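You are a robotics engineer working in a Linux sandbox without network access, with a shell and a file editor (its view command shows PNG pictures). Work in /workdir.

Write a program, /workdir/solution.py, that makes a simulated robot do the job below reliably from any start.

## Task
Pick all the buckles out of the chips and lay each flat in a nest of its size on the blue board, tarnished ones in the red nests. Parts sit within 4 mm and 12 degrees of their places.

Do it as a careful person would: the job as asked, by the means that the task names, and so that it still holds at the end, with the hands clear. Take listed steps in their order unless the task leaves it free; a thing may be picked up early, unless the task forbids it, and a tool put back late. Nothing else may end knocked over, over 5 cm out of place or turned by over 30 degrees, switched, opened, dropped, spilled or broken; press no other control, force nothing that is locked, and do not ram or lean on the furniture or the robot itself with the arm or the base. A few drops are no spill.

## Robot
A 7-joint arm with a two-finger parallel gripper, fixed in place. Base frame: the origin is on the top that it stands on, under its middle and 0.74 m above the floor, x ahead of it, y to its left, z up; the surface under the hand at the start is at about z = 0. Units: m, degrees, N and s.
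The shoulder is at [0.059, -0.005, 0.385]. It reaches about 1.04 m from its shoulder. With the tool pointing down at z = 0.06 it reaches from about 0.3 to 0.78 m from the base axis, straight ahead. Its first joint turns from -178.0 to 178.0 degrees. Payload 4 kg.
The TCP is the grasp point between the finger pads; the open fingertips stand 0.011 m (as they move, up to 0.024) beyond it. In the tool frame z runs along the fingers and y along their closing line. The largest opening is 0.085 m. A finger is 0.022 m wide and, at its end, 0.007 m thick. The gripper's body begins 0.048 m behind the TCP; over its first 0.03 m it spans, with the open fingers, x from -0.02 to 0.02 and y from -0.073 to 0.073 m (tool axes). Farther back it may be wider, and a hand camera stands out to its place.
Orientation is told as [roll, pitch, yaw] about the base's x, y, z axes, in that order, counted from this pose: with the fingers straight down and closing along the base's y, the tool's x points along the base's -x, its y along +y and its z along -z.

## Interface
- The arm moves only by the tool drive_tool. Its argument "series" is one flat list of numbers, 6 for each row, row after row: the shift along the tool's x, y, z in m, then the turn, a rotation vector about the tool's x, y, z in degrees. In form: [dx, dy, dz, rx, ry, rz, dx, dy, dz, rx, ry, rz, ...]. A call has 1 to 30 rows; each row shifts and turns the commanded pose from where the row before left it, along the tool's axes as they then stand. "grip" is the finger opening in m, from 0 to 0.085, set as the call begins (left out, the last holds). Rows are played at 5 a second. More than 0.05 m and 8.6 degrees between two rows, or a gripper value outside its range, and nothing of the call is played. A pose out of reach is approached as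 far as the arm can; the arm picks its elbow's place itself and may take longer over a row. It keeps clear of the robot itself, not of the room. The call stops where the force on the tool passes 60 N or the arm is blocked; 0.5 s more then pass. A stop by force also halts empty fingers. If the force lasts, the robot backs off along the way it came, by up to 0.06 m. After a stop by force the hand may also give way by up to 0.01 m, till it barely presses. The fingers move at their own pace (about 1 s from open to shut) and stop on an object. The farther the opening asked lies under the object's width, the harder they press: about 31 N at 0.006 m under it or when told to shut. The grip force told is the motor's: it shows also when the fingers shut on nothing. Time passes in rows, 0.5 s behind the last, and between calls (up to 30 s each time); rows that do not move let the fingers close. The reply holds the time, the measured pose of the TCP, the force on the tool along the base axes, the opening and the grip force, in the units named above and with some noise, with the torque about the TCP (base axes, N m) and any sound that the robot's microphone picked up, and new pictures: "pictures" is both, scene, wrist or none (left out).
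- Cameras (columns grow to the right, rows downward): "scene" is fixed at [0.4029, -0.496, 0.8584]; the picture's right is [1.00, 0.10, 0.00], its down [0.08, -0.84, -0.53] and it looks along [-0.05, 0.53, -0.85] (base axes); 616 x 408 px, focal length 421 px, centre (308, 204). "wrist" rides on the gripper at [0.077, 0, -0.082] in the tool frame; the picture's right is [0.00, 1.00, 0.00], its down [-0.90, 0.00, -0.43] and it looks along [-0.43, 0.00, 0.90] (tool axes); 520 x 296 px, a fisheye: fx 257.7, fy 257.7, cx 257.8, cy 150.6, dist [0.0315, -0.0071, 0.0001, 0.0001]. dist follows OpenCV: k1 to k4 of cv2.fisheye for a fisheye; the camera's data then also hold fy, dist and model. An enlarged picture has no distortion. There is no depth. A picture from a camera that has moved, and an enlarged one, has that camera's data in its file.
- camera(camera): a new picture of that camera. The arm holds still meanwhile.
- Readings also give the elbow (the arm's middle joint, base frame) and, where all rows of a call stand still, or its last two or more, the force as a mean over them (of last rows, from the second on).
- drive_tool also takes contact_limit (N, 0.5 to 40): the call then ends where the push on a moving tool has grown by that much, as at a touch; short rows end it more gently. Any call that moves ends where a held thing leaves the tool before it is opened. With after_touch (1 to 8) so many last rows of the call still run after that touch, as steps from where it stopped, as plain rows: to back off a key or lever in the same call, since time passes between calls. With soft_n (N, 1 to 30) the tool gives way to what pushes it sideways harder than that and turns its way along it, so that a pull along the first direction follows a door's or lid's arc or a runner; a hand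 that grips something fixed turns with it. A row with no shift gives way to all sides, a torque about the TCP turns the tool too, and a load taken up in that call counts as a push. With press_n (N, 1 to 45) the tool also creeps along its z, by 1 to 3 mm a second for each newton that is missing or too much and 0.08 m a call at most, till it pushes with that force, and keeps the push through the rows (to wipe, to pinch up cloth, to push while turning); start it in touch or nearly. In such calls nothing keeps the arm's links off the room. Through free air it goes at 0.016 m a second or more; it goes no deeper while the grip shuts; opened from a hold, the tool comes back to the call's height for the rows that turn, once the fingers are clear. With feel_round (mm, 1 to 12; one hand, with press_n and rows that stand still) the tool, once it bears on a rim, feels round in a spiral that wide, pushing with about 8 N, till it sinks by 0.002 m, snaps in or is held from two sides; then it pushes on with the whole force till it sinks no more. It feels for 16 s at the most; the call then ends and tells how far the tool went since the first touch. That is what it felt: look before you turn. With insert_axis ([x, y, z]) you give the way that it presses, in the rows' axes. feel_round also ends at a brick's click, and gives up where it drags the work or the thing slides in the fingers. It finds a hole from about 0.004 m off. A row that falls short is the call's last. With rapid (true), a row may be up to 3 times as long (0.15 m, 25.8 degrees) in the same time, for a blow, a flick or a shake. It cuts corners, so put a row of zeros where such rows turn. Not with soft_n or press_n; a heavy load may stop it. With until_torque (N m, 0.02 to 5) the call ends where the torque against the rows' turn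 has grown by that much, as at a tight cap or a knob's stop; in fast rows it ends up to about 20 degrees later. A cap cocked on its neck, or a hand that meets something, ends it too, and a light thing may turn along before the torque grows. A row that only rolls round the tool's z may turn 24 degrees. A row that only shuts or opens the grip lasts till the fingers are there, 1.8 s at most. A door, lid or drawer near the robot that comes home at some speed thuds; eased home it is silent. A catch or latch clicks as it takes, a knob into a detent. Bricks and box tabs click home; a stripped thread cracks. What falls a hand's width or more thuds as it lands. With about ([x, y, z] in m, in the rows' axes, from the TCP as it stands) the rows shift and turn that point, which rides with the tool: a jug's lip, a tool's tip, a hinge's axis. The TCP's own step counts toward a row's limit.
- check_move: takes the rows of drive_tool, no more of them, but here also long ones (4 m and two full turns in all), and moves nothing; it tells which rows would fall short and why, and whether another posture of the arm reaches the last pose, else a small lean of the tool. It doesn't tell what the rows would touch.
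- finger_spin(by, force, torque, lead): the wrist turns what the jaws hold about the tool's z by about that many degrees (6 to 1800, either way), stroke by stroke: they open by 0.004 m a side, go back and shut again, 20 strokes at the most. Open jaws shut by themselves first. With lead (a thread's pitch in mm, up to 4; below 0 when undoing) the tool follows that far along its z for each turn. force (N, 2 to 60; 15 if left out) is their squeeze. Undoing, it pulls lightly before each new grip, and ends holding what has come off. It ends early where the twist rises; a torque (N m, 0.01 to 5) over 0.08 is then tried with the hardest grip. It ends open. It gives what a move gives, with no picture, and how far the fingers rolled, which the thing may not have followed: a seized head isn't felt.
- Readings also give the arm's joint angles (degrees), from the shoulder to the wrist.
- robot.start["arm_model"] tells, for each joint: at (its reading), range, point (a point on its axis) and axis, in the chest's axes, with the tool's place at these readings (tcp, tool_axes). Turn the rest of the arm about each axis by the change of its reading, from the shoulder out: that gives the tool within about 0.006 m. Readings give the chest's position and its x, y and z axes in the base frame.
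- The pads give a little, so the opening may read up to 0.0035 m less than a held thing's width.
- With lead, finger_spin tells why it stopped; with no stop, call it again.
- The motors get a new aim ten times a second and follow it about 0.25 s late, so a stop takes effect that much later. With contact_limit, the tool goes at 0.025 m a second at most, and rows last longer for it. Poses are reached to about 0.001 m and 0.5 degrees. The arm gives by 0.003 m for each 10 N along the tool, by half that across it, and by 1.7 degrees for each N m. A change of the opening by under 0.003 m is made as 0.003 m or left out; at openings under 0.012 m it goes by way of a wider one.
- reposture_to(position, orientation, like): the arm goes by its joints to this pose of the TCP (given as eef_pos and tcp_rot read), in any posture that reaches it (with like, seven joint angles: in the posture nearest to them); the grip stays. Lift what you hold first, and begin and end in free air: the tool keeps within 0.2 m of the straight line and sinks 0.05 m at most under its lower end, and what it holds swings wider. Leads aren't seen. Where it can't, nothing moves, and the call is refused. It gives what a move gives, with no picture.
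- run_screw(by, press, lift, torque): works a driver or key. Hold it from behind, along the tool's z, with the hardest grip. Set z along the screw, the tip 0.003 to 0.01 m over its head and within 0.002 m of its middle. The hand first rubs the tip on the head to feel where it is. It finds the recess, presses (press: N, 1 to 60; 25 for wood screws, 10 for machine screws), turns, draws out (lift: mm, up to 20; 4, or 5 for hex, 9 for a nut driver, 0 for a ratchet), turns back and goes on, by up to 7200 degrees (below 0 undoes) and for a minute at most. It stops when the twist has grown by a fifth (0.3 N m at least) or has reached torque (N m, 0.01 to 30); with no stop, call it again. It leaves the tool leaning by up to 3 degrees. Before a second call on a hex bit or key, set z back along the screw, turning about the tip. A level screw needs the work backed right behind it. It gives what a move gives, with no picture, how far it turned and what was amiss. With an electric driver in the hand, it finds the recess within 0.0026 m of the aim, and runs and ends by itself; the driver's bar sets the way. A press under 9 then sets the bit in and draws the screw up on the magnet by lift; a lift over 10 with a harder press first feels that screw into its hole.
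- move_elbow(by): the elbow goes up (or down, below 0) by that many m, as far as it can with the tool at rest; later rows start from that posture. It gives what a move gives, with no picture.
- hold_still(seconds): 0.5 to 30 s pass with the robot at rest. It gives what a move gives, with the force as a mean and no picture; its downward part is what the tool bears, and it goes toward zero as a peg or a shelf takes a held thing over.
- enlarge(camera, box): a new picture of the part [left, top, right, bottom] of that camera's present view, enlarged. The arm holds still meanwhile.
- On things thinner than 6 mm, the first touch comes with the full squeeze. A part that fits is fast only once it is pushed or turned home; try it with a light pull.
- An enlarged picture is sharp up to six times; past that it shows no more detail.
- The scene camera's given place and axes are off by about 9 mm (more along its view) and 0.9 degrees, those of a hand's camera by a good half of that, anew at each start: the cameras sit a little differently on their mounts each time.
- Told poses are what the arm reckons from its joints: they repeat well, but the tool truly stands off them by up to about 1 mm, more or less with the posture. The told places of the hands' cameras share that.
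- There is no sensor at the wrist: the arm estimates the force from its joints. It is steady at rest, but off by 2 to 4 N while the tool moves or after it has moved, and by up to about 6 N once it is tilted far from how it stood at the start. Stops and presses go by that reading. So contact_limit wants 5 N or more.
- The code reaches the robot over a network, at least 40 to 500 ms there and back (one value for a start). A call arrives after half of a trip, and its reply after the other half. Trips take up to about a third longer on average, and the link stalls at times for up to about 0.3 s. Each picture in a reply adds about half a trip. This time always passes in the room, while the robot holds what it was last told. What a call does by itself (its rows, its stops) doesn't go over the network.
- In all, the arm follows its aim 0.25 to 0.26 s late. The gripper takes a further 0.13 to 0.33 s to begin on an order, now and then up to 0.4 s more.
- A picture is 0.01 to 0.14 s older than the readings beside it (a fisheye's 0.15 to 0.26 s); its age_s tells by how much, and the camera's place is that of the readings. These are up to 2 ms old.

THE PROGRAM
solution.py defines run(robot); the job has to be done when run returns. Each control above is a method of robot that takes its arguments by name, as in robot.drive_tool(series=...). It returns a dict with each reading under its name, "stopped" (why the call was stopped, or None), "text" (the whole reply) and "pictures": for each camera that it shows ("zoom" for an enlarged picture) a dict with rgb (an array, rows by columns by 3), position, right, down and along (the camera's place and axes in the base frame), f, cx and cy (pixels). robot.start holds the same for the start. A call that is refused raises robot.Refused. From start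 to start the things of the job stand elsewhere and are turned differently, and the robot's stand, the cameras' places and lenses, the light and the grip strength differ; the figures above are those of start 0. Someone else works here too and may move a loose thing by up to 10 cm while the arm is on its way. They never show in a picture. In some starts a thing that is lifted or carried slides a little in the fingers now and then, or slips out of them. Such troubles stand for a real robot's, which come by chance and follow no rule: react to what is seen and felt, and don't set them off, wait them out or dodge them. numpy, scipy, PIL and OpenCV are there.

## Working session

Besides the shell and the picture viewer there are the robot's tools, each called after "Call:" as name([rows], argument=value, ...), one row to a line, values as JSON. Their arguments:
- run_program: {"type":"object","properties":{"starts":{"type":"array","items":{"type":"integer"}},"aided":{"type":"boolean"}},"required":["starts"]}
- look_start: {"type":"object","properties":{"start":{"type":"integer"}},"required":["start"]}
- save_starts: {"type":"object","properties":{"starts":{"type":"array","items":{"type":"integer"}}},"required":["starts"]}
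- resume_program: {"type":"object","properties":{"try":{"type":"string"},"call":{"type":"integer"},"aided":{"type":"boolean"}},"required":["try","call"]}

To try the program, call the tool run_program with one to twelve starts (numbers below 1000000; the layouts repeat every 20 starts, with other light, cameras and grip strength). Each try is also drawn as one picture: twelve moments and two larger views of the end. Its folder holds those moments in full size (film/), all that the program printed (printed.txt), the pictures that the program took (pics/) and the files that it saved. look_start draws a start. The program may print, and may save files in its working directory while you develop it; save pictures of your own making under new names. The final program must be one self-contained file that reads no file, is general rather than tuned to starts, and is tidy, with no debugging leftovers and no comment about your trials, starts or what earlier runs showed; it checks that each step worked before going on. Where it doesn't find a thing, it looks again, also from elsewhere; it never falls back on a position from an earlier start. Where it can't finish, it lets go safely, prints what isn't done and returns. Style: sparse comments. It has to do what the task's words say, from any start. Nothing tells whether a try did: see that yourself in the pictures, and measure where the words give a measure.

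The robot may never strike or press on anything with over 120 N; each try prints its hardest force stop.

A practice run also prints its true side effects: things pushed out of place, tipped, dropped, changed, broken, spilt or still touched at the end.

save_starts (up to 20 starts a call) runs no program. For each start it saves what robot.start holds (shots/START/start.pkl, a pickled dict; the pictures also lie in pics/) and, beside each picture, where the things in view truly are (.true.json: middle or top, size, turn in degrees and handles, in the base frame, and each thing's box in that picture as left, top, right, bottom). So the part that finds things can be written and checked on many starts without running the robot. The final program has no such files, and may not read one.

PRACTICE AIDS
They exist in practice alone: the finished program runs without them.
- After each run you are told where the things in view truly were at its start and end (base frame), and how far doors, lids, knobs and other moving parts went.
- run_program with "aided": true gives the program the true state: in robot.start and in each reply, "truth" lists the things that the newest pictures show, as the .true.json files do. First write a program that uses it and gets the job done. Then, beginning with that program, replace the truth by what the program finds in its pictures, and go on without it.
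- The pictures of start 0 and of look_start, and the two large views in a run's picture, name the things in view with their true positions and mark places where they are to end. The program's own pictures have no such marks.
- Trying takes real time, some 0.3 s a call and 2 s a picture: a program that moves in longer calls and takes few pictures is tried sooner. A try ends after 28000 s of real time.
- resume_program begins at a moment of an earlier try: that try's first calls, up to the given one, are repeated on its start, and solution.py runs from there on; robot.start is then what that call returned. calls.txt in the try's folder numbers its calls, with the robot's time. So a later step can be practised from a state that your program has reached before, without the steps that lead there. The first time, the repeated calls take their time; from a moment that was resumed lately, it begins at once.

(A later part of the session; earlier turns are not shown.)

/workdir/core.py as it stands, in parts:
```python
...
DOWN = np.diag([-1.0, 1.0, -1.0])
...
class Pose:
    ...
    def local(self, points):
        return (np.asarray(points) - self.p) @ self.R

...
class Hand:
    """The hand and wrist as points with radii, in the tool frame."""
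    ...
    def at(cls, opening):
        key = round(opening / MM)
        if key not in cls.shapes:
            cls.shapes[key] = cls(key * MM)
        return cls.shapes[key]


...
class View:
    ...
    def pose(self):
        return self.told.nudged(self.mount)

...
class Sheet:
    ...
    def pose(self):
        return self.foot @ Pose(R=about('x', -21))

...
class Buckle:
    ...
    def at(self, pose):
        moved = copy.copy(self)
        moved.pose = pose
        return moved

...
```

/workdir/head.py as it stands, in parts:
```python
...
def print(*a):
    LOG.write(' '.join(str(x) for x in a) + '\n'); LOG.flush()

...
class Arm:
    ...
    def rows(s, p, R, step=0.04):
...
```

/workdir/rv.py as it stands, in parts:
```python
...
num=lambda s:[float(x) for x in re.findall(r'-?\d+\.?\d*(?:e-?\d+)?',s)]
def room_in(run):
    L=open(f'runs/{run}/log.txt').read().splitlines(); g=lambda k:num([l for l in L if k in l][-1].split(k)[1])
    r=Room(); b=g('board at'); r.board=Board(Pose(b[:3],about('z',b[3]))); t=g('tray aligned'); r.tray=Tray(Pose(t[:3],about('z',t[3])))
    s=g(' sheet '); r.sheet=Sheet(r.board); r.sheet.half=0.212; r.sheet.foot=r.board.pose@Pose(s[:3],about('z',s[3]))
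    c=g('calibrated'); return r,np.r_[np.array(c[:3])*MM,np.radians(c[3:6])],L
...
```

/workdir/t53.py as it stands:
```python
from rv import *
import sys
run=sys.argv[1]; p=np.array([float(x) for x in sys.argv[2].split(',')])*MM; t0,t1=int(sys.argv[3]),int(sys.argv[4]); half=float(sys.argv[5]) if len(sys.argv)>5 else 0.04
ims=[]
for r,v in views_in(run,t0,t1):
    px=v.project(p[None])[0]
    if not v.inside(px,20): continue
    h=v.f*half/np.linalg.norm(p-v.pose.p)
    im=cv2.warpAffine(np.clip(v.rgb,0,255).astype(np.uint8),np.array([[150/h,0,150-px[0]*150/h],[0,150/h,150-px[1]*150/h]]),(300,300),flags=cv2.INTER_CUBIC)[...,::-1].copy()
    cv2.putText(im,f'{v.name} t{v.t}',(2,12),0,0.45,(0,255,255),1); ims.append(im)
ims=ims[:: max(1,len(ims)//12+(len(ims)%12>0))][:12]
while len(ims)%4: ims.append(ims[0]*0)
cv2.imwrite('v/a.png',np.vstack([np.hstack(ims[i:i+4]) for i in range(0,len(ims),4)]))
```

View /workdir/v/a.png

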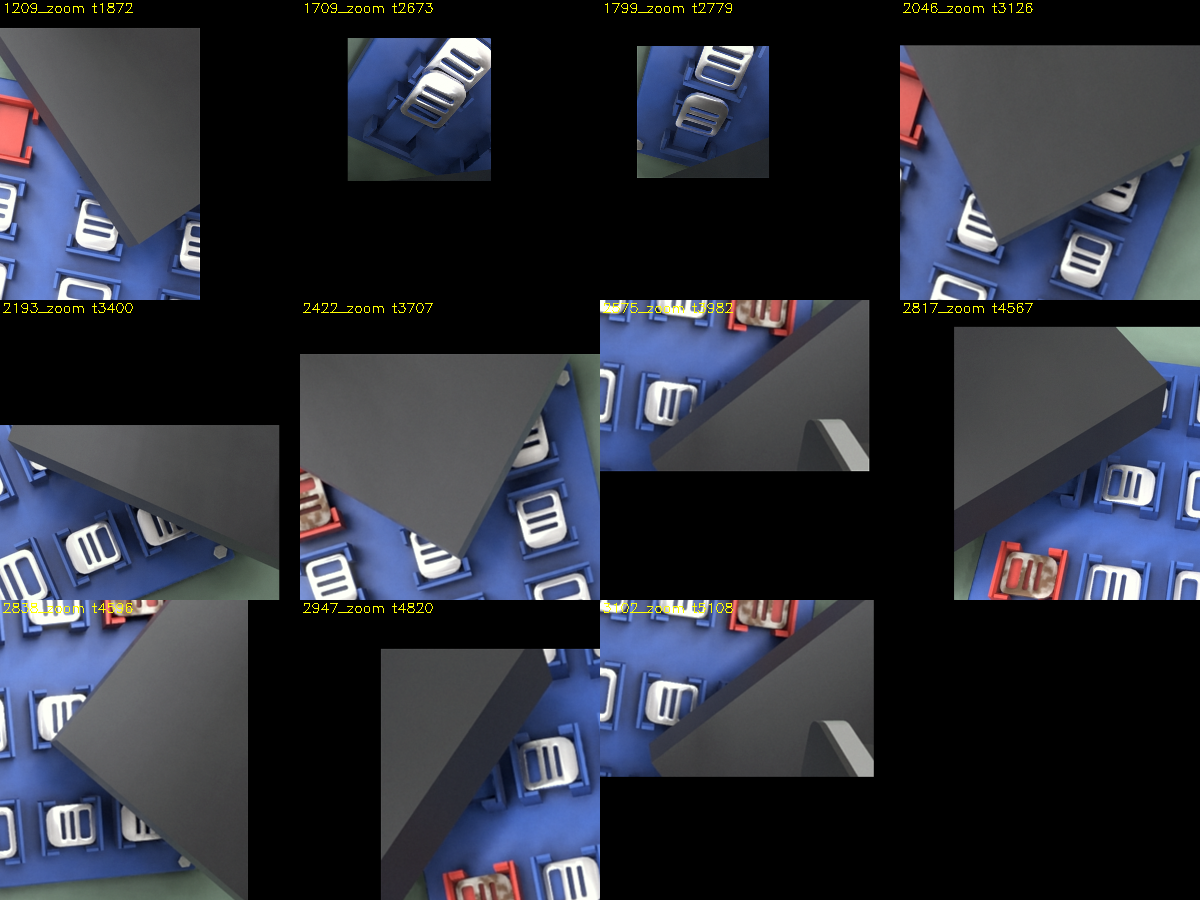

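```bash
cd /workdir; python3 t53.py 026_start300 -100,178,4 1870 5200 0.06; grep -h "CLEAR" runs/026_start309/log.txt | cut -c1-70 | awk '{printf "%s | ", $0} END {print ""}' | sed -e 's/CLEAR <stray//g; s/ chip//g; s/  */ /g; s/\.//g' | cut -c1-3000
```

```text
1316 [ 254 -188 4] 15x10 True> | 1347 [ 256 -188 4] 11x10 True> | 2109 [ 226 -235 4] 12x11 True> | 2186 [ 224 -238 4] 13x10 True> | 2229 [ 358 -387 4] 13x11 True> | 2263 [ 358 -385 4] 10x5 True> | 2296 [ 356 -382 4] 12x10 True> | 2330 [ 350 -363 4] 13x3 True> | 2417 [ 342 -369 4] 11x10 True> | 2519 [ 341 -366 4] 12x10 True> | 2560 [ 300 -261 4] 11x11 True> | 2579 [ 304 -264 4] 14x10 True> | 2634 [ 304 -260 4] 11x9 True> | 2675 [ 298 -260 4] 11x10 True> | 2811 [ 358 -386 4] 14x10 True> | 2996 [ 225 -237 4] 12x11 True> | 3057 [ 318 -342 4] 12x10 True> | 3103 [ 311 -338 4] 9x4 True> | 3133 [ 311 -337 4] 11x10 True> | 3321 [ 227 -235 4] 11x5 True> | 3374 [ 344 -312 4] 14x10 True> | 3406 [ 341 -308 4] 12x5 True> | 3434 [ 342 -307 4] 11x10 True> | 3467 [ 294 -264 4] 13x10 True> | 3506 [ 325 -292 4] 18x4 True> | 3544 [ 325 -291 4] 20x5 True> | 3555 [ 322 -290 4] 40x17 False> | 3690 [ 226 -240 4] 12x11 True> | 3747 [ 225 -240 4] 12x11 True> | 3848 [ 226 -239 4] 11x11 True> | 3906 [ 225 -239 4] 11x11 True> | 3950 [ 391 -362 4] 14x10 True> | 3979 [ 393 -359 4] 11x9 True> | 4001 [ 389 -361 4] 14x10 True> | 4028 [ 391 -358 4] 11x9 True> | 4099 [ 386 -359 4] 14x10 True> | 4128 [ 226 -240 4] 12x11 True> | 4144 [ 227 -241 4] 14x11 True> | 4192 [ 230 -238 4] 11x10 True> | 4278 [ 222 -242 4] 13x10 True> | 4320 [ 394 -363 4] 14x10 True> | 4366 [ 392 -362 4] 14x10 True> | 4395 [ 394 -359 4] 11x9 True> | 4467 [ 387 -360 4] 14x10 True> | 4500 [ 226 -242 4] 13x11 True> | 4531 [ 228 -239 4] 10x8 True> | 4560 [ 226 -240 4] 10x9 True> |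 4579 [ 356 -386 4] 14x10 True> | 4582 [ 306 -340 4] 14x11 True> | 4585 [ 317 -306 4] 14x10 True> | 4588 [ 303 -263 4] 13x10 True> | 4591 [ 225 -240 4] 11x10 True> | 4613 [ 224 -239 4] 11x10 True> | 4633 [ 222 -237 4] 11x10 True> | 4652 [ 223 -237 4] 10x8 True> | 4660 [ 194 -214 4] 36x28 False> | 4679 [ 203 -228 4] 10x4 True> | 4723 [ 198 -231 4] 11x11 True> | 4747 [ 200 -232 4] 11x5 True> | 4860 [ 357 -394 4] 10x4 True> | 4864 [ 362 -387 4] 11x8 True> | 4891 [ 360 -387 4] 8x5 True> | 4910 [ 359 -385 4] 11x9 True> | 4931 [ 355 -360 4] 21x4 True> | 4960 [ 354 -361 4] 26x4 False> | 5100 [ 315 -342 4] 13x10 True> | 5141 [ 298 -262 4] 12x11 True> | 5158 [ 302 -264 4] 14x10 True> | 
```

View /workdir/v/a.png

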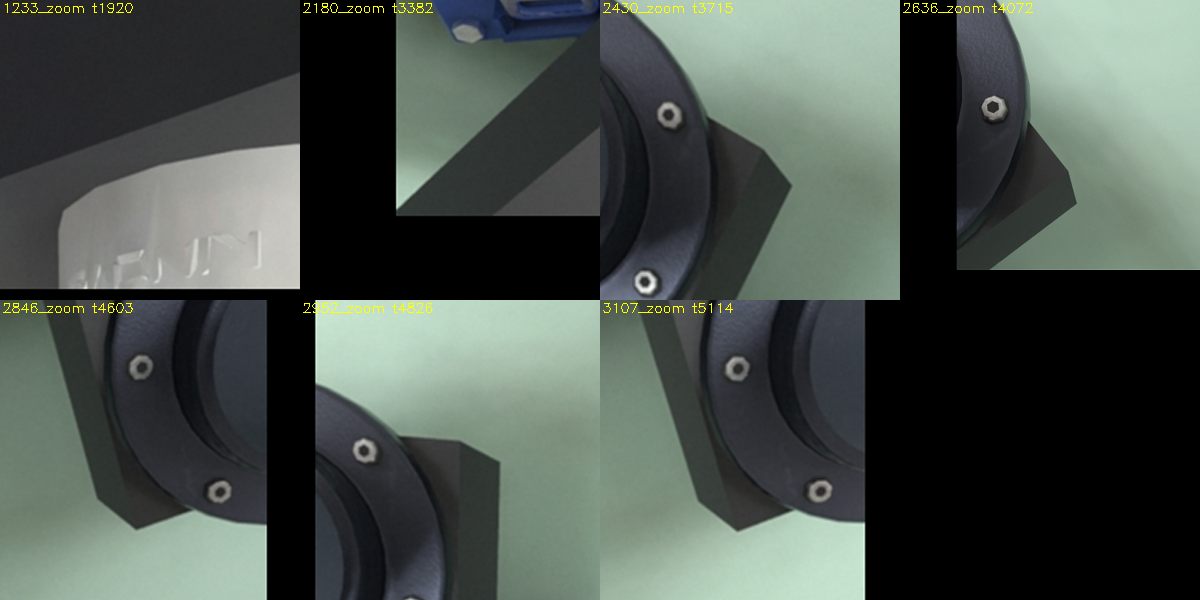

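```bash
cd /workdir; python3 t53.py 026_start300 100,110,4 1870 5200 0.07; cp v/a.png v/b.png; python3 t53.py 026_start309 226,-239,4 2100 4660 0.035; python3 - <<'E'
import cv2, numpy as np
a,b=cv2.imread('/workdir/v/a.png'),cv2.imread('/workdir/v/b.png')
cv2.imwrite('/workdir/v/a.png',np.vstack([b[:600],a[:600]]))
E
python3 hs.py 026_start309 2050 2700 | cut -c1-150
```

```text
2091 tarn [218 -224 3] t0 s.58 c.05 T- S1 unclean
2109 CLEAR [ 226 -235 4] 12x11 chip True
2115 tarn [217 -224 2] t1 s.67 c.04 T- S1 unclean G(90,51,b4.2) 28/28 h0.4 15N shed set
2186 CLEAR [ 224 -238 4] 13x10 chip True
2191 tarn [368 -371 2] t1 s.64 c.03 T- S1 unclean
2229 CLEAR [ 358 -387 4] 13x11 chip True S1 up w3.3 0.5
2263 CLEAR [ 358 -385 4] 10x5 chip True S1 up w5.3 0.4
2296 CLEAR [ 356 -382 4] 12x10 chip True S2 up w2.9 0.8
2330 CLEAR [ 350 -363 4] 13x3 chip True S2 S1 up w2.9 0.1
2373 tarn [351 -367 3] t1 s.50 c.05 T- S1 unclean
2417 CLEAR [ 342 -369 4] 11x10 chip True
2422 tarn [351 -365 2] t1 s.55 c.03 T- S1 unclean G(90,50,b4.2) 29/28 h0.9 16N shed set
2519 CLEAR [ 341 -366 4] 12x10 chip True
2523 tarn [297 -246 3] t1 s.62 c.04 T- S1 unclean
2560 CLEAR [ 300 -261 4] 11x11 chip True
2565 tarn [296 -246 2] t0 s.60 c.01 T- S1 unclean
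2579 CLEAR [ 304 -264 4] 14x10 chip True S1 INCH up w4.8 0.6
2634 CLEAR [ 304 -260 4] 11x9 chip True str S1 up w5.5 0.8
2675 CLEAR [ 298 -260 4] 11x10 chip True S1 up w2.4 0.7
```

View /workdir/v/a.png

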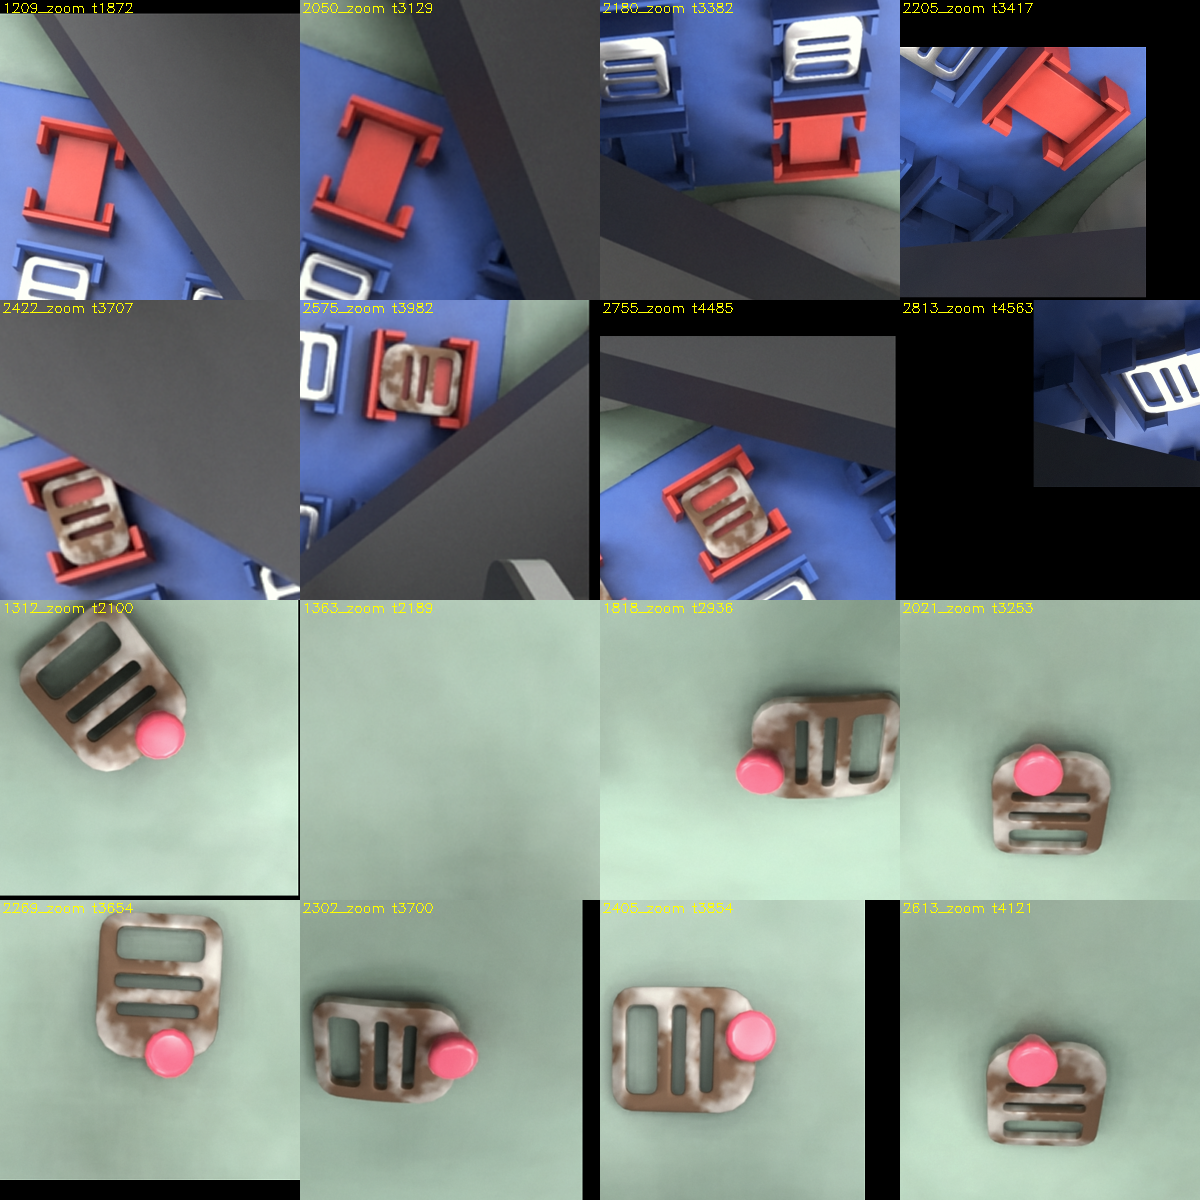

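```bash
cd /workdir; python3 hs.py 026_start302 0 6000 | cut -c1-110 | awk '$1>1900' | awk 'NR<42 || NR%6==0' | head -70; echo; python3 hs.py 026_start307 0 6000 | cut -c1-120 | awk '$1>1300' | grep -v CLEAR | tail -48
```

```text
1941 smal [358 -243 2] t0 s.90 c.00 T- ok G(90,35,b2.5) 28/28 h-0.1 38N LOST
1995 smal [272 -133 2] t179 s.91 c.00 T- ok G(90,62,b2.3) 28/28 h0.4 37N set
2050 smal [341 -264 2] t0 s.89 c.00 T- ok G(90,35,b2.5) 28/28 h0.1 38N LOST
2093 smal [320 -228 2] t0 s.91 c.00 T- ok G(90,50,b2.5) 28/28 h0.2 38N place
2165 smal [35 351 20] t0 s.91 c.00 T-
2169 smal [408 -5 18] t3 s.79 c.00 T- G(90,15,b3.5) 28/28 h-0.7 18N shed set
2224 smal [330 -270 2] t0 s.91 c.00 T- ok G(90,35,b2.5) 28/28 h0.6 38N place
2284 smal [87 300 20] t0 s.95 c.00 T-
2288 smal [550 33 17] t0 s.82 c.00 T- G(90,14,b3.8) 28/28 h-1.0 19N shed set
2360 smal [281 -220 2] t0 s.88 c.00 T- ok G(90,35,b2.5) 28/28 h0.0 38N place
2430 smal [138 249 20] t0 s.95 c.00 T-
2444 smal [371 52 15] t29 s.50 c.12 T- G(90,22,b1.4) 24/28 h0.0 0N 
2497 smal [435 164 17] t17 s0.16 c.48 T-
2507 smal [446 -163 5] t56 s0.07 c.33 T-
2525 tarn [500 78 18] t1 s.65 c.00 T- G(90,1,b3.5) 28/28 h-0.1 19N shed set
2592 tarn [330 -271 2] t0 s.69 c.00 T- ok G(90,50,b2.2) 28/28 h0.4 38N place
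2643 tarn [150 159 24] t11 s.89 c.00 T- str INCH G(90,33,b4.1) 28/28 h0.2 38N set
2709 tarn [231 -171 2] t0 s.69 c.00 T- ok G(90,50,b2.2) 28/28 h0.1 39N place
2775 tarn [152 161 20] t0 s.83 c.00 T-
2779 tarn [330 93 7] t1 s.42 c.29 T- G(270,29,b3.9) 34/28 h4.4 1N 
2815 tarn [325 100 6] t2 s.14 c.18 T-
2825 smal [371 50 15] t30 s.44 c.12 T- R(210,0,b5.4) 38/38 h1.6 19N shed set
2877 smal [279 -224 2] t0 s.88 c.00 T- ok G(90,35,b2.5) 28/28 h0.6 39N place
2925 smal [188 198 20] t0 s.95 c.00 T-
2929 tarn [329 93 6] t1 s.43 c.32 T- drag -8 2 0 
2968 tarn [325 94 6] t0 s.36 c.31 T- R(165,0,b2.7) 42/36 h14.5 0N 
2996 tarn [324 94 8] t1 s.35 c.34 T- drag -15 -26 0 
3039 tarn [314 72 7] t0 s.20 c.24 T- G(90,15,b3.5) 35/28 h2.6 1N 
3079 tarn [316 73 7] t2 s.41 c.30 T- R(135,0,b3.3) 33/38 h2.7 5N 
3119 smal [-1 314 22] t10 s.95 c.00 T- R(165,0,b3.2) 39/36 h-0.5 19N 
3142 smal [-1 315 22] t10 s.93 c.00 T- R(345,0,b3.4) 42/36 h3.2 2N 
3163 smal [0 314 22] t11 s.96 c.00 T- R(150,0,b3.1) 40/38 h0.2 12N 
3184 smal [1 314 22] t10 s.96 c.00 T- push -31 55 0 
3207 smal [-17 342 17] t44 s0.25 c.00 T-
3237 smal [0 316 22] t29 s.68 c.00 T- R(165,0,b6.2) 39/36 h-0.2 19N 
3257 smal [0 314 22] t9 s.94 c.00 T- R(345,0,b3.9) 39/36 h0.3 19N 
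3277 smal [0 314 22] t10 s.96 c.00 T- R(150,0,b3.8) 40/38 h0.3 15N 
3299 smal [0 314 22] t9 s.96 c.00 T- R(165,0,b3.8) 39/36 h-0.2 15N 
3316 smal [0 314 22] t9 s.96 c.00 T- drag -16 58 0 
3335 smal [-29 355 22] t65 s0.22 c.00 T-
3349 smal [0 314 22] t11 s.95 c.00 T- R(165,0,b3.3) 39/36 h0.4 15N 
3370 smal [0 314 22] t11 s.94 c.00 T- R(345,0,b3.3) 38/36 h-0.0 16N 
3498 smal [0 313 22] t10 s.95 c.00 T- R(345,0,b3.1) 37/36 h-0.2 19N stopped in row 3: the  LOST
3652 smal [-1 314 22] t9 s.96 c.00 T- R(150,0,b3.4) 40/38 h-0.2 12N 
3771 smal [0 314 22] t11 s.95 c.00 T- R(165,0,b3.2) 38/36 h0.4 15N 
3904 smal [-1 315 25] t27 s.94 c.00 T- R(90,0,b4.1) 28/29 h1.0 10N LOST
4025 smal [-29 323 19] t33 s0.14 c.00 T-
4122 smal [-1 314 22] t9 s.93 c.00 T- R(150,0,b3.8) 40/38 h-0.5 15N 
4232 smal [-1 315 22] t12 s.95 c.00 T- R(165,0,b3.4) 39/36 h-0.4 19N 
4364 smal [-1 315 23] t8 s.95 c.00 T- R(165,0,b4.1) 39/36 h-0.1 19N 
4474 smal [0 314 22] t10 s.95 c.00 T- R(165,0,b3.2) 39/36 h-0.0 16N 
4587 tarn [315 70 8] t2 s.36 c.30 T- R(330,0,b2.9) 32/38 h2.2 0N 
4766 CLEAR [ 342 -264 4] 16x14 chip True
4903 smal [-1 314 22] t12 s.95 c.00 T- R(165,0,b3.4) 42/36 h3.3 2N  S1

1311 smal [602 -20 9] t26 s.49 c.16 T- drag 8 0 0 
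1356 smal [358 124 4] t2 s.33 c.35 T- drag -7 -12 0 
1387 tarn [336 69 18] t3 s.72 c.00 T- G(90,-3,b3.4) 28/28 h-1.0 19N shed set
1481 tarn [271 -203 2] t0 s.69 c.00 T- ok G(90,35,b2.5) 28/28 h-0.2 39N place
1580 tarn [188 128 20] t0 s.89 c.00 T-
1585 tarn [538 48 17] t1 s.75 c.00 T- G(90,-2,b3.5) 28/28 h-0.4 19N shed set
1678 tarn [320 -253 2] t0 s.72 c.00 T- ok G(90,54,b2.3) 28/28 h-0.2 39N place set
1799 tarn [221 -152 2] t0 s.70 c.00 T- ok G(90,54,b2.3) 28/28 h0.9 39N place
1912 tarn [136 178 20] t0 s.86 c.00 T-
1920 smal [607 -20 10] t24 s.77 c.03 T- R(300,0,b2.6) 40/34 h9.3 0N 
1969 smal [340 115 5] t2 s.35 c.32 T- G(90,1,b1.9) 34/28 h2.8 0N 
2003 smal [608 -21 11] t24 s.83 c.02 T- R(330,0,b4.5) 26/37 h1.3 6N 
2038 smal [341 115 6] t2 s.31 c.34 T- G(180,1,b3.0) 40/33 h7.3 1N 
2074 smal [597 -26 9] t10 s.63 c.07 T- drag 6 6 0 
2109 smal [342 113 6] t7 s.24 c.36 T- drag 17 -10 0 
2151 smal [602 -21 6] t1 s.50 c.04 T- drag -2 -8 0 
2183 smal [337 117 5] t0 s.44 c.29 T- G(90,-0,b3.5) 28/28 h0.7 19N shed set
2245 smal [298 -174 2] t0 s.89 c.00 T- ok G(90,35,b2.5) 28/28 h0.0 40N place
2305 smal [601 -26 4] t2 s.55 c.00 T- drag 14 0 0 
2355 smal [173 217 20] t0 s.95 c.00 T-
2362 smal [613 -23 6] t1 s.60 c.01 T- G(180,-1,b2.9) 39/33 h4.0 1N 
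2398 smal [612 -23 5] t2 s.63 c.01 T- drag -8 2 0 
2423 smal [606 -22 6] t0 s.75 c.03 T- drag 8 0 0 
2451 smal [613 -23 6] t0 s.77 c.02 T- G(0,-0,b2.9) 40/33 h5.0 1N 
2476 smal [614 -22 6] t0 s.63 c.06 T- G(0,0,b2.9) 40/33 h4.9 2N 
2495 smal [614 -23 6] t4 s.62 c.02 T- drag -8 -2 0 
2517 smal [608 -24 5] t3 s.61 c.00 T- drag -8 0 0 
2538 smal [601 -22 6] t4 s.70 c.00 T- push -11 -3 0 
2561 smal [598 -24 6] t0 s.70 c.03 T- G(180,-0,b1.9) 40/33 h9.3 1N 
2581 smal [597 -24 5] t1 s.72 c.06 T- drag 8 0 0 
2607 larg [410 -21 17] t50 s0.13 c.32 T- S1 S1 S1 S1 S1
2796 survey 1
3022 smal [603 -25 4] t1 s.47 c.00 T- drag -6 6 0 
3051 smal [599 -21 5] t2 s.76 c.04 T- drag 4 -7 0 
3069 smal [603 -26 6] t0 s.75 c.00 T- str R(225,0,b3.2) 38/38 h0.4 16N shed set
3128 smal [270 -203 2] t0 s.89 c.00 T- str ok the arm fell short
3151 smal [270 -202 2] t0 s.92 c.00 T- str ok G(90,35,b2.5) 28/28 h0.4 39N place
3215 smal [224 165 20] t0 s.91 c.00 T- S1 S1 S1
3422 survey 1
3422 smal [526 -139 15] t90 s0.09 c.20 T- S1 S2
3587 survey 0
3961 survey 1
3961 smal [467 -183 9] t38 s0.09 c.18 T- S3 S1
4164 survey 1
4164 smal [486 10 23] t95 s.18 c.21 T- str S1 S1
```

```bash
cd /workdir; cat > t72.py <<'E'
from rv import *
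import sys
for run in sys.argv[1:]:
    r,mount,L=room_in(run); rows=[]
    for l in L:
        if '    at [' in l:
            n=num(l.split(' at ')[1]); P=Pose(n[:3],Rotation.from_euler('xyz',n[3:6],degrees=True).as_matrix()@DOWN)
            q=num(l.split(' q ')[1])[:7]; F=num(l.split(' F ')[1])[:3]
            h=Hand.at(0.085); loc=r.board.pose.local(P(h.body)); 
            rows.append((int(l.split()[0]),(loc[:,0]-h.radii).min(),(loc[:,1]+h.radii).max(),np.linalg.norm(F),q,P.p))
    rows.sort(key=lambda x:x[1]); print(run,[(t,round(a,3),round(F,1)) for t,a,b,F,q,p in rows[:6]])
    rows.sort(key=lambda x:-x[3]); print('   F',[(t,round(a,3),round(F,1),p.round(2).tolist()) for t,a,b,F,q,p in rows[:4]])
E
python3 t72.py 026_start310 026_start301 026_start308 026_start311; grep -n "blocked\|fell short\|SHORT" runs/026_start310/log.txt | cut -c1-250 | head; sed -n 1,30p runs/026_start310/log.txt | cut -c1-150
```

```text
026_start310 [(2226, -0.317, 3.4), (2158, -0.317, 3.6), (2160, -0.314, 2.3), (2165, -0.304, 2.1), (2141, -0.246, 3.6), (2231, -0.202, 4.6)]
   F [(1190, 0.142, 8.2, [0.42, 0.06, 0.04]), (1701, 0.285, 8.2, [0.67, -0.08, 0.04]), (1188, 0.143, 8.1, [0.42, 0.06, 0.04]), (1908, 0.376, 8.0, [0.67, -0.09, 0.04])]
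026_start301 [(2328, -0.324, 3.1), (2262, -0.319, 2.5), (2267, -0.31, 2.8), (2249, -0.247, 1.7), (2333, -0.21, 3.1), (2326, -0.206, 2.0)]
   F [(2026, 0.344, 17.7, [0.6, -0.07, 0.03]), (2027, 0.343, 15.0, [0.6, -0.07, 0.03]), (2023, 0.343, 14.3, [0.61, -0.06, 0.03]), (2021, 0.344, 10.9, [0.61, -0.06, 0.03])]
026_start308 [(2202, -0.321, 1.0), (2291, -0.319, 1.2), (2208, -0.307, 0.9), (2188, -0.249, 1.6), (684, -0.191, 0.9), (681, -0.183, 0.4)]
   F [(1858, 0.437, 7.2, [0.68, -0.09, 0.03]), (1857, 0.437, 7.1, [0.68, -0.09, 0.03]), (1732, 0.404, 6.3, [0.67, -0.09, 0.03]), (1734, 0.404, 6.3, [0.67, -0.09, 0.03])]
026_start311 [(1689, -0.322, 2.0), (1685, -0.321, 4.0), (1681, -0.313, 1.8), (1612, -0.311, 1.6), (1617, -0.297, 2.4), (1610, -0.259, 2.7)]
   F [(1267, 0.156, 9.0, [0.38, -0.31, 0.06]), (1512, 0.068, 8.6, [0.58, -0.03, 0.06]), (1261, 0.155, 7.5, [0.39, -0.31, 0.05]), (1515, 0.07, 7.4, [0.58, -0.03, 0.06])]
55: 107     at [ 0.6039 -0.176   0.0697] [-0.3, 15.5, -120.1] h 266 q [-41  62 -28  81  13  41  77] F [-0.3, -2.0, 0.5] w 0.0853 0.2 e [-0.7  1.2 -1.7]  ('SHORT', [("joints allow a turn about the tool's z of", '[300.0, -130.0]')])
897:1606     at [0.2094 0.1103 0.1018] [0.1, 35.1, 45.3] h 5 q [  56   50   21  123  -16   46 -157] F [-1.5, 1.1, 0.5] w 0.0279 23.7 e [-2.  -0.5  0.3]  ('SHORT', [("joints allow a turn about the tool's z of", '[90.0, -360.0]')])
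947:1699     at [ 0.6725 -0.0863  0.0406] [-11.2, 28.2, 126.8] h 130 q [ 10  60  17 100 -29  -4 -26] F [-0.9, -3.5, 2.0] w 0.0 14.8 e [-0.1  0.5  2.1]  ('SHORT', [("joints allow a turn about the tool's z of", '[270.0, -360.0]')])
949:1704     at [ 0.6603 -0.0857  0.0711] [-10.9, 27.3, 127.6] h 132 q [ 10  56  18 102 -28  -2 -25] F [-1.2, -2.0, -0.2] w 0.0 19.4 e [-1.2  1.6 -2.5]  ('SHORT', [("joints allow a turn about the tool's z of", '[220.0, -330.0]')])
1056:1910     at [ 0.6691 -0.0843  0.072 ] [-11.3, 27.7, 52.3] h 49 q [  14   71   22   56    8   64 -134] F [-1.4, -0.6, 1.6] w 0.0 21.0 e [ 0.4  0.3 -2. ]  ('SHORT', [("joints allow a turn about the tool's z of", '[70.0, -330.0]')])
1070:1940     at [ 0.6733 -0.0841  0.0714] [-11.5, 27.8, 66.9] h 63 q [  17   68   22   67   12   51 -125] F [-3.1, -2.1, -1.0] w 0.0 19.9 e [ 0.5  0.2 -2.1]  ('SHORT', [("joints allow a turn about the tool's z of", '[90.0, -330.0]')])
1188:2158     at [0.0563 0.3368 0.2333] [0.6, 14.7, 66.2] h -20 q [ 132   48   78  111  -45   80 -150] F [-1.4, -3.1, 1.1] w 0.0853 0.0 e [-34.6  29.8   8.6] stopped in row 10: the arm was blocked (forearm on something outside); the commanded pose is
   0 tray 1.01 [ 0.526 -0.058  0.   ] 135
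   0     at [0.4662 0.2839 0.3528] [0.0, 0.0, 0.0] h 325 q [ 26  29 -14  79   7  73 139] F [-0.1, 0.0, 0.2] w 0.0853 0.0 e [ 0.1 -0.2  0. ]  
   2     at [0.4986 0.0322 0.3299] [-0.1, 0.3, -91.1] h 265 q [11 22 10 94 -4 65 89] F [-1.1, 0.1, 0.2] w 0.0853 0.1 e [ 0.2 -0.4  0.3]  
   3     at [ 0.5113 -0.0717  0.3209] [0.5, -0.1, -129.1] h 240 q [ 5 25 20 92 -9 64 68] F [0.8, -2.5, 2.5] w 0.0853 0.0 e [-0.6  0.4  0.9]  
   8     at [ 0.5126 -0.0724  0.3197] [0.0, -0.2, 170.9] h 180 q [ 14  27  34  92 -16  66  15] F [-1.4, -2.2, -0.3] w 0.0853 0.0 e [ 0.7 -0.3 -0.3]  
  12     at [ 0.5118 -0.0721  0.3198] [-0.1, -0.1, 120.9] h 130 q [ 21  29  47  93 -23  68 -28] F [-0.1, 0.4, 0.6] w 0.0853 0.0 e [-0.1  0.  -0.2]  
  16 tray 1.08 [ 0.514 -0.054  0.   ] 135
  17 board 0.87 [0.255 0.195 0.   ] -45
  20     at [0.2872 0.1626 0.1661] [0.1, 0.6, 134.9] h 99 q [ 61  26  33 137 -33  25 -46] F [0.1, -2.8, -0.2] w 0.0853 0.2 e [-0.3  0.1  0. ]  
  24     at [0.2716 0.2116 0.1642] [0.1, 5.4, -134.9] h 180 q [ 48  24   4 138  -8  13   8] F [0.6, -2.8, -0.6] w 0.0853 0.1 e [ 0.3  0.3 -0.1]  
  29     at [0.288  0.2497 0.1613] [-5.1, 0.3, -44.6] h 268 q [ 32  33 -21 120  18  35  70] F [-1.8, -2.5, 1.4] w 0.0853 0.1 e [-0.9 -0.4  0.5]  
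  30     at [0.3066 0.2888 0.1578] [-0.2, 15.3, 44.6] h 356 q [ 21  50 -46 102  35  61 143] F [-3.3, -1.0, -0.6] w 0.0853 0.1 e [0.5 0.3 0.5]  
  34     at [0.3502 0.1714 0.1661] [0.1, 0.7, -45.0] h 285 q [ 14  30 -21 125  20  28  85] F [1.3, -1.5, 0.0] w 0.0853 0.0 e [0.5 0.4 0. ]  
  38   board view 12 1139 0.83 [ 0.2495  0.1988 -0.0008] -44.43 0.43
  38   board view 12 1126 0.84 [ 0.2487  0.2008 -0.0004] -44.4 0.55
  39   board view 9 1033 0.84 [0.2494 0.1979 0.001 ] -44.49 0.61
  39   board view 8 799 0.81 [0.2468 0.199  0.0006] -44.49 0.83
  39 calibrated [-0.64 -0.34  0.06] [-0.3   0.31  0.43] miss [0.53, 0.19, 0.63, 0.16]
  40   board view 11 1136 0.83 [ 0.2482  0.199  -0.0003] -44.69 0.12
  40   board view 12 1122 0.84 [ 0.2486  0.1995 -0.0001] -44.71 0.1
  40   board view 10 1033 0.84 [0.249  0.1995 0.0005] -44.86 0.13
  40   board view 8 799 0.81 [ 0.2484  0.1994 -0.0001] -44.76 0.37
  40 calibrated [-0.63 -0.35  0.05] [-0.31  0.3   0.44] miss [0.53, 0.18, 0.63, 0.16]
  40 board at [0.2485 0.1994 0.    ] -44.77
  43     at [0.3638 0.3179 0.3541] [-0.2, 5.4, 45.3] h 359 q [ 14  34 -54  84  26  81 156] F [1.3, -1.6, 1.2] w 0.0853 0.0 e [-1.4  0.8 -1.1]  
  46     at [0.5045 0.101  0.3505] [0.0, -4.1, 45.2] h 394 q [-32  47 -85  90  48  82 171] F [-0.7, -0.7, -1.5] w 0.0853 0.1 e [1.5 0.  1. ]  
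  47     elbow 0.103 to 0.083 [-32  43 -80  91  43  78 174] 57.2 None
  50 sheet [0.18  0.171 0.   ] 0.0
  50 tray aligned [ 0.5126 -0.0597  0.    ] -45.0
  53     at [0.4937 0.0635 0.2958] [11.8, 2.1, -41.4] h 317 q [-40  34 -62 104  28  52 107] F [-0.2, -2.1, 1.7] w 0.0853 0.1 e [ 0.4 -0.1 -0.8]  
```

```bash
cd /workdir; awk '$1>=2130 && $1<=2240' runs/026_start310/log.txt | cut -c1-175; grep -c "was blocked" runs/02[3-6]_*/log.txt | grep -v ":0"; grep -h "was blocked" runs/02[3-6]_*/log.txt | sed -e 's/F \[.*stopped/stopped/' | cut -c1-190; awk '$1>=3115 && $1<=3142' runs/026_start302/log.txt | sed -e 's/ q \[[^]]*\]//' | cut -c1-170; python3 t53.py 026_start302 0,314,22 3100 3500 0.04; cp v/a.png v/b.png; python3 t53.py 026_start307 485,8,21 0 4400 0.04; python3 - <<'E'
import cv2, numpy as np
a,b=cv2.imread('/workdir/v/a.png'),cv2.imread('/workdir/v/b.png')
cv2.imwrite('/workdir/v/a.png',np.vstack([b[:300],a[:900]]))
E
```

```text
2130     at [0.1427 0.2347 0.0868] [-18.6, 46.9, 14.9] h 327 q [ 46  63 -15 100  -1  66 146] F [-4.0, 0.2, -0.2] w 0.0853 0.1 e [ 0.3  0.5 -0.1]  
2131     at [0.1485 0.23   0.0894] [-31.5, 37.9, -10.4] h 308 q [ 46  60 -10 103  -7  62 132] F [-3.1, -0.3, 0.9] w 0.0853 0.1 e [-0.   0.2 -0. ]  
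2132     at [0.1733 0.2115 0.0995] [-44.8, -6.8, -84.5] h 234 q [ 46  56  12 112 -30  61  84] F [-3.9, -0.8, 0.6] w 0.0853 0.0 e [ 0.1 -0.4  0.1]  
2135     at [0.1679 0.1997 0.1045] [-13.2, -47.0, -169.5] h 158 q [ 48  60  30 120 -49  70  30] F [0.2, -2.0, 2.0] w 0.0853 0.0 e [-0.5 -0.2 -0.2]  
2136     at [0.1632 0.1992 0.1047] [0.0, -49.3, 170.2] h 145 q [ 49  61  33 121 -52  72  20] F [-1.3, -2.0, 1.5] w 0.0853 0.1 e [ 0.5  0.4 -0.1]  
2139   seen <small [104.9 208.4  19.9] yaw -48.0 tilt 1.9 s 0.62 c 0.00 b -0.15> guessed 0.61 
2139   by nest [-108.  -94.] [ 0.1 -0.3 -0.4] -3.3 1.9 
2141     at [0.1656 0.2747 0.2372] [0.0, 15.1, 140.1] h 58 q [137  49  90 125 -39  61 -66] F [-3.1, -1.6, 1.0] w 0.0853 0.1 e [-0.1 -0.4 -0.1]  
2142     elbow 0.126 to 0.091 [136  42  84 125 -33  56 -74] 1878.1 None
2147     at [0.2808 0.1988 0.2376] [0.0, 15.5, 110.1] h 55 q [109  45  86 124 -35  59 -74] F [-1.3, -0.7, 1.8] w 0.0853 0.0 e [ 0.5 -0.4  0.3]  
2148     elbow 0.105 to 0.044 [103  32  68 123 -20  50 -94] 1884.3 None
2152     check: row 28, 29, 30 (row 28: the arm would meet the robot's body; short by 0.004 m and 4.0 degrees; another posture of the arm reaches the last pose)
2153     check: row 28, 29, 30 (row 28: the arm would meet the robot's body; short by 0.009 m and 7.0 degrees; another posture of the arm reaches the last pose)
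2158     at [0.0563 0.3368 0.2333] [0.6, 14.7, 66.2] h -20 q [ 132   48   78  111  -45   80 -150] F [-1.4, -3.1, 1.1] w 0.0853 0.0 e [-34.6  29.8   8.6] stopped in row 10: the
2159     elbow 0.101 to 0.068 [ 129   42   68  111  -40   74 -156] 1896.9 None
2160     at [0.0165 0.3031 0.2267] [0.1, 5.4, 80.1] h -16 q [ 148   37   76  124  -42   60 -147] F [-0.3, -1.2, 1.9] w 0.0853 0.0 e [-0.5 -0.2 -0.1]  
2161     elbow 0.065 to 0.065 [ 148   37   76  124  -42   60 -147] 1900.0 None
2163   STRAYS [<stray [-107.  383.    4.] 34x14 chip False>]
2165     at [0.2176 0.4873 0.2263] [-0.3, 5.6, 65.1] h -7 q [ 105   56   68   83  -49   81 -149] F [-1.0, -1.5, 1.0] w 0.0853 0.1 e [ 0.1  0.4 -0.5]  
2167     elbow 0.088 to 0.014 [  89   43   30   82  -22   66 -169] 1907.2 None
2171     at [0.2518 0.0767 0.2148] [0.4, 19.5, 65.4] h 30 q [  68   22   41  133   -4   46 -138] F [-3.2, -1.8, 2.6] w 0.0853 0.1 e [-0.3 -0.3  1. ]  
2172     at [ 0.2666 -0.0942  0.209 ] [-0.1, 25.5, 64.7] h 59 q [  43   26   49  139    9   33 -118] F [-2.7, 0.6, 1.9] w 0.0853 0.1 e [-0.  -0.3  0.4]  
2176     at [ 0.4293 -0.3033  0.2218] [0.0, 15.8, 64.7] h 94 q [ -8  36  33 100  -4  46 -77] F [-2.0, -0.9, 0.5] w 0.0853 0.1 e [0.7 0.9 0.8]  
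2180     at [ 0.5846 -0.4593  0.2219] [-0.2, 15.2, 64.5] h 99 q [-26  63  29  40 -11  76 -74] F [-2.7, 0.7, -0.6] w 0.0853 0.1 e [-0.2 -0.2  0.9]  
2185     at [ 0.734  -0.2758  0.2206] [0.4, 15.7, 94.8] h 111 q [-11  66  24  32  -7  78 -65] F [-4.3, 0.8, 0.2] w 0.0853 0.0 e [-0.4  1.  -0.4]  
2190     at [ 0.8465 -0.0927  0.2086] [-0.2, 25.6, 139.7] h 140 q [  5  65  18  41   0  56 -40] F [-2.1, -1.7, 0.4] w 0.0853 0.0 e [ 0.4  0.7 -0. ]  
2194     at [0.7479 0.0401 0.2272] [-0.2, 5.6, 139.8] h 135 q [  8  59  11  44  -6  74 -42] F [-0.8, -1.6, 2.0] w 0.0853 0.1 e [-0.4 -0.2  0.4]  
2198     at [ 0.6352 -0.047   0.2208] [0.3, 15.5, 140.0] h 139 q [ 10  39  15  89   0  40 -39] F [-2.0, -2.7, 0.5] w 0.0853 0.1 e [-0.1  0.1 -0.2]  
2203     at [ 0.493  -0.1882  0.2208] [-0.2, 15.4, 139.9] h 160 q [-12  27  11 113   0  26 -18] F [-0.6, -1.5, -0.2] w 0.0853 0.1 e [-0.8  0.5 -0.2]  
2209     at [0.3596 0.0138 0.2204] [-0.3, 15.6, 79.4] h 62 q [  49   24   42  126   -2   41 -108] F [-1.9, -1.2, -0.1] w 0.0853 0.0 e [ 0.5  0.8 -0.6]  
2214     at [0.5003 0.1548 0.2211] [-0.2, 15.3, 79.9] h 52 q [  48   42   35   90  -11   62 -113] F [-1.6, -2.1, 1.6] w 0.0853 0.1 e [-0.6  0.4  0.1]  
2217 CLEAR <stray [-107.  383.    4.] 34x14 chip False>
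2221     at [0.3215 0.2192 0.169 ] [6.9, -14.7, 166.2] h 133 q [ 34  36   0 111  -8  49 -41] F [-1.1, -1.8, 1.1] w 0.0853 0.1 e [-0.3  0.2  1.1]  
2223     at [0.1436 0.2826 0.1149] [-30.4, 0.6, -105.2] h 209 q [ 19  51 -38 127   3  22  24] F [-1.4, -1.6, 2.2] w 0.0853 0.0 e [ 0.1 -0.7  0.5]  
2226     at [-0.0205  0.3429  0.0649] [-0.2, 45.5, -25.1] h 271 q [ 36  72 -37 134  41 -14  64] F [-1.5, -3.0, -0.2] w 0.0853 0.1 e [-0.5  0.5 -0.5]  
2231     at [0.1495 0.2813 0.0705] [-1.4, 43.1, 43.2] h 343 q [ 28  83 -62  94  42  80 120] F [-4.4, -0.1, 1.3] w 0.0853 0.1 e [ 1.  -0.7  0.5]  
2232     elbow 0.144 to 0.003 [ 55  62  -9  95  -4  65 164] 1977.8 None
2233     at [0.1625 0.2767 0.0704] [0.4, 45.6, 49.8] h 349 q [ 53  65 -12  91   1  69 166] F [-4.2, -1.8, 0.6] w 0.0853 0.1 e [-0.1 -0.2 -0. ]  
2235   seen <small [105.4 209.1  20.3] yaw -44.9 tilt 0.7 s 0.81 c 0.00 b -0.09> guessed 0.81 
2235   by nest [-108.  -94.] [-0.2 -0.1  0. ] -0.1 0.7 
2237     at [0.1911 0.1996 0.0711] [-0.2, 15.3, 49.8] h 355 q [ 44  46 -15 130  27  22 148] F [-2.3, -2.0, -0.2] w 0.0853 0.1 e [ 0.4  0.1 -0. ]  
2239   seen <small [156.7 159.5  20.1] yaw -44.5 tilt 0.2 s 0.90 c 0.00 b -0.03> guessed 0.9 
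2239   by nest [-36. -94.] [-0.2  0.7 -0.4] 0.3 0.2 
runs/023_start203/log.txt:2
runs/023_start206/log.txt:3
runs/024_start226/log.txt:3
runs/024_start236/log.txt:1
runs/025_start266/log.txt:2
runs/025_start269/log.txt:1
runs/025_start272/log.txt:1
runs/026_start303/log.txt:3
runs/026_start310/log.txt:1
1725     at [0.0357 0.2798 0.2134] [3.6, -0.9, 155.7] h 63 q [149  57 100 132 -57  78 -43] stopped in row 9: the arm was blocked (forearm on something outside); the commanded pose is now the
1728     at [0.0201 0.3148 0.2386] [3.1, 12.5, 107.0] h 10 q [ 147   56   91  114  -47   84 -111] stopped in row 9: the arm was blocked (forearm on something outside); the commanded pose is 
2196     at [0.0393 0.2597 0.2032] [5.1, 0.0, 148.2] h 57 q [148  55  97 134 -56  75 -49] stopped in row 7: the arm was blocked (forearm on something outside); the commanded pose is now the 
2199     at [0.0232 0.3094 0.2366] [3.6, 11.8, 105.6] h 10 q [ 147   57   93  116  -49   85 -109] stopped in row 8: the arm was blocked (forearm on something outside); the commanded pose is 
2317     at [0.1239 0.251  0.2435] [3.9, 21.0, 148.6] h 54 q [148  55  96 126 -36  68 -65] stopped in row 13: the arm was blocked (forearm on something outside); the commanded pose is now th
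2913     at [0.0207 0.275  0.2117] [4.4, 1.3, 143.4] h 47 q [152  50  92 131 -53  70 -65] stopped in row 11: the arm was blocked (forearm on something outside); the commanded pose is now the
2915     at [0.0038 0.2905 0.2209] [3.2, 6.8, 142.4] h 39 q [156  47  86 125 -46  67 -83] stopped in row 3: the arm was blocked (forearm on something outside); the commanded pose is now the 
2917     at [-0.0486  0.3506  0.2166] [2.0, 28.1, 133.3] h 19 q [ 147   54   62   94  -29   82 -125] stopped in row 6: the arm was blocked (forearm on something outside); the commanded pose 
2323     at [-0.0008  0.2942  0.2188] [8.6, -5.7, 129.1] h 38 q [147  57  99 131 -61  85 -68] stopped in row 9: the arm was blocked (forearm on something outside); the commanded pose is now 
1431     at [0.0891 0.3596 0.0821] [5.7, 22.3, -153.9] h 100 q [142  60  55 127 -66  24 -16] stopped in row 11: the arm was blocked (forearm on something outside); the commanded pose is now 
1431 SETBACK stopped in row 11: the arm was blocked (forearm on something outside); the commanded pose is now the
2073     at [0.0799 0.2526 0.0979] [-27.9, 48.9, 11.1] h 318 q [ 56  65 -15  98  -5  70 139] stopped in row 1: the arm was blocked (hand on the robot's body); the commanded pose is now the m
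3278     at [0.1686 0.2728 0.2401] [-0.1, 13.2, 139.4] h 59 q [136  48  92 126 -40  62 -64] stopped in row 9: the arm was blocked (forearm on something outside); the commanded pose is now th
4243     at [0.032  0.2708 0.2069] [5.3, 1.5, 148.6] h 55 q [150  52  93 132 -54  72 -56] stopped in row 10: the arm was blocked (forearm on something outside); the commanded pose is now the
4246     at [0.0081 0.2873 0.215 ] [4.0, 8.4, 147.2] h 44 q [156  47  84 124 -45  65 -80] stopped in row 3: the arm was blocked (forearm on something outside); the commanded pose is now the 
4249     at [-0.0547  0.3612  0.2132] [0.8, 32.5, 131.6] h 17 q [ 145   57   59   87  -26   87 -131] stopped in row 6: the arm was blocked (forearm on something outside); the commanded pose 
2158     at [0.0563 0.3368 0.2333] [0.6, 14.7, 66.2] h -20 q [ 132   48   78  111  -45   80 -150] stopped in row 10: the arm was blocked (forearm on something outside); the commanded pose is
3115     at [0.3179 0.0725 0.0298] [-0.1, -0.2, -15.9] h 328 F [0.7, 0.8, 7.3] w 0.0328 3.3 e [-0.1  0.2 -0.8]  
3116     at [0.3185 0.0716 0.0359] [-0.1, -0.1, -16.0] h 328 F [0.2, 1.0, 0.3] w 0.0331 0.0 e [ 0.6 -0.9  2.7] stopped in row 3: the held thing left the tool; the command
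3117     at [0.3188 0.0719 0.0359] [-0.1, -0.1, -15.9] h 328 F [0.2, 0.6, 0.5] w 0.0439 0.0 e [0. 0. 0.]  
3117 SETBACK the fingers missed
3119     at [0.319  0.0721 0.0624] [0.0, -0.1, -15.9] h 328 F [-0.4, 1.0, 0.5] w 0.0439 0.1 e [ 0.1 -0.6  0.5]  
3119 HANDLE <small [ -2.9 316.   24.3] yaw -111.4 tilt 13.9 s 0.95 c 0.00 b -0.00> open 2
3122     at [0.1116 0.3088 0.0948] [-1.2, 13.3, -6.1] h 286 F [0.9, 0.9, 1.3] w 0.0852 0.0 e [ 0.1  0.1 -0.7]  
3124     at [0.0499 0.3157 0.0758] [0.0, 15.6, -1.0] h 282 F [1.2, 1.5, 1.3] w 0.0852 0.0 e [0.6 0.5 0.4]  
3126   seen <small [ -0.6 314.5  22.2] yaw -112.9 tilt 10.3 s 0.95 c 0.00 b -0.01>  0.95 
3126   by nest [-108.  -94.] [-0.5  0.   1.7] -67.7 10.3 
3127   option 4.3 risk 0.0 of 37
3130     at [-0.0012  0.3142  0.077 ] [0.0, -0.1, 52.2] h 311 F [0.3, -0.1, 0.9] w 0.0664 0.1 e [-0.4 -0.5  0.6]  
3130   grip <grip ROUGH h 165 lean 0 along 0.0 sink 4.0 bite 3.2 span 8.4> for None
3132   again <small [ -0.4 314.8  22.2] yaw -112.8 tilt 10.8 s 0.94 c 0.00 b -0.02>
3133     at [-0.0011  0.3146  0.0767] [0.0, -0.1, 52.2] h 311 F [0.7, 0.1, 0.8] w 0.0424 0.1 e [0. 0. 0.]  
3134     at [-0.0003  0.315   0.061 ] [0.0, -0.1, 52.2] h 311 F [-0.6, 1.3, 1.4] w 0.0424 0.0 e [ 0.4 -0.  -0.4]  
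3135     at [-0.0014  0.3152  0.0611] [0.0, -0.1, 52.2] h 311 F [-0.2, 0.8, 0.9] w 0.0424 0.1 e [-0.7  0.2 -0.3]  
3136     at [-0.0003  0.3149  0.0627] [0.0, -0.1, 52.2] h 311 F [0.2, 2.1, 0.9] w 0.0424 0.0 e [ 0.4 -0.1  1.3]  
3138     at [-0.0005  0.3145  0.0408] [-0.2, 0.2, 51.9] h 311 F [0.5, 1.4, 1.3] w 0.0424 0.0 e [ 0.2 -0.5 -0.6]  
3139     at [0.     0.3142 0.0409] [-0.2, 0.5, 51.4] h 311 F [-1.3, -0.6, 2.3] w 0.0393 19.3 e [0. 0. 0.]  
3139   closed 39.3 of 36.2 high -0.5 19.3
3141     at [-0.0005  0.3147  0.0409] [-0.1, 0.5, 51.8] h 311 F [0.4, 1.6, 1.0] w 0.042 0.0 e [0. 0. 0.]  
3141 SETBACK the fingers missed
3142     at [-0.0004  0.3152  0.076 ] [0.2, 0.0, 52.4] h 312 F [-0.7, 1.1, 0.7] w 0.042 0.0 e [ 0.3  0.2 -0.4]  
3142 HANDLE <small [ -0.6 314.5  22.2] yaw -112.9 tilt 10.3 s 0.95 c 0.00 b -0.01> open 2
```

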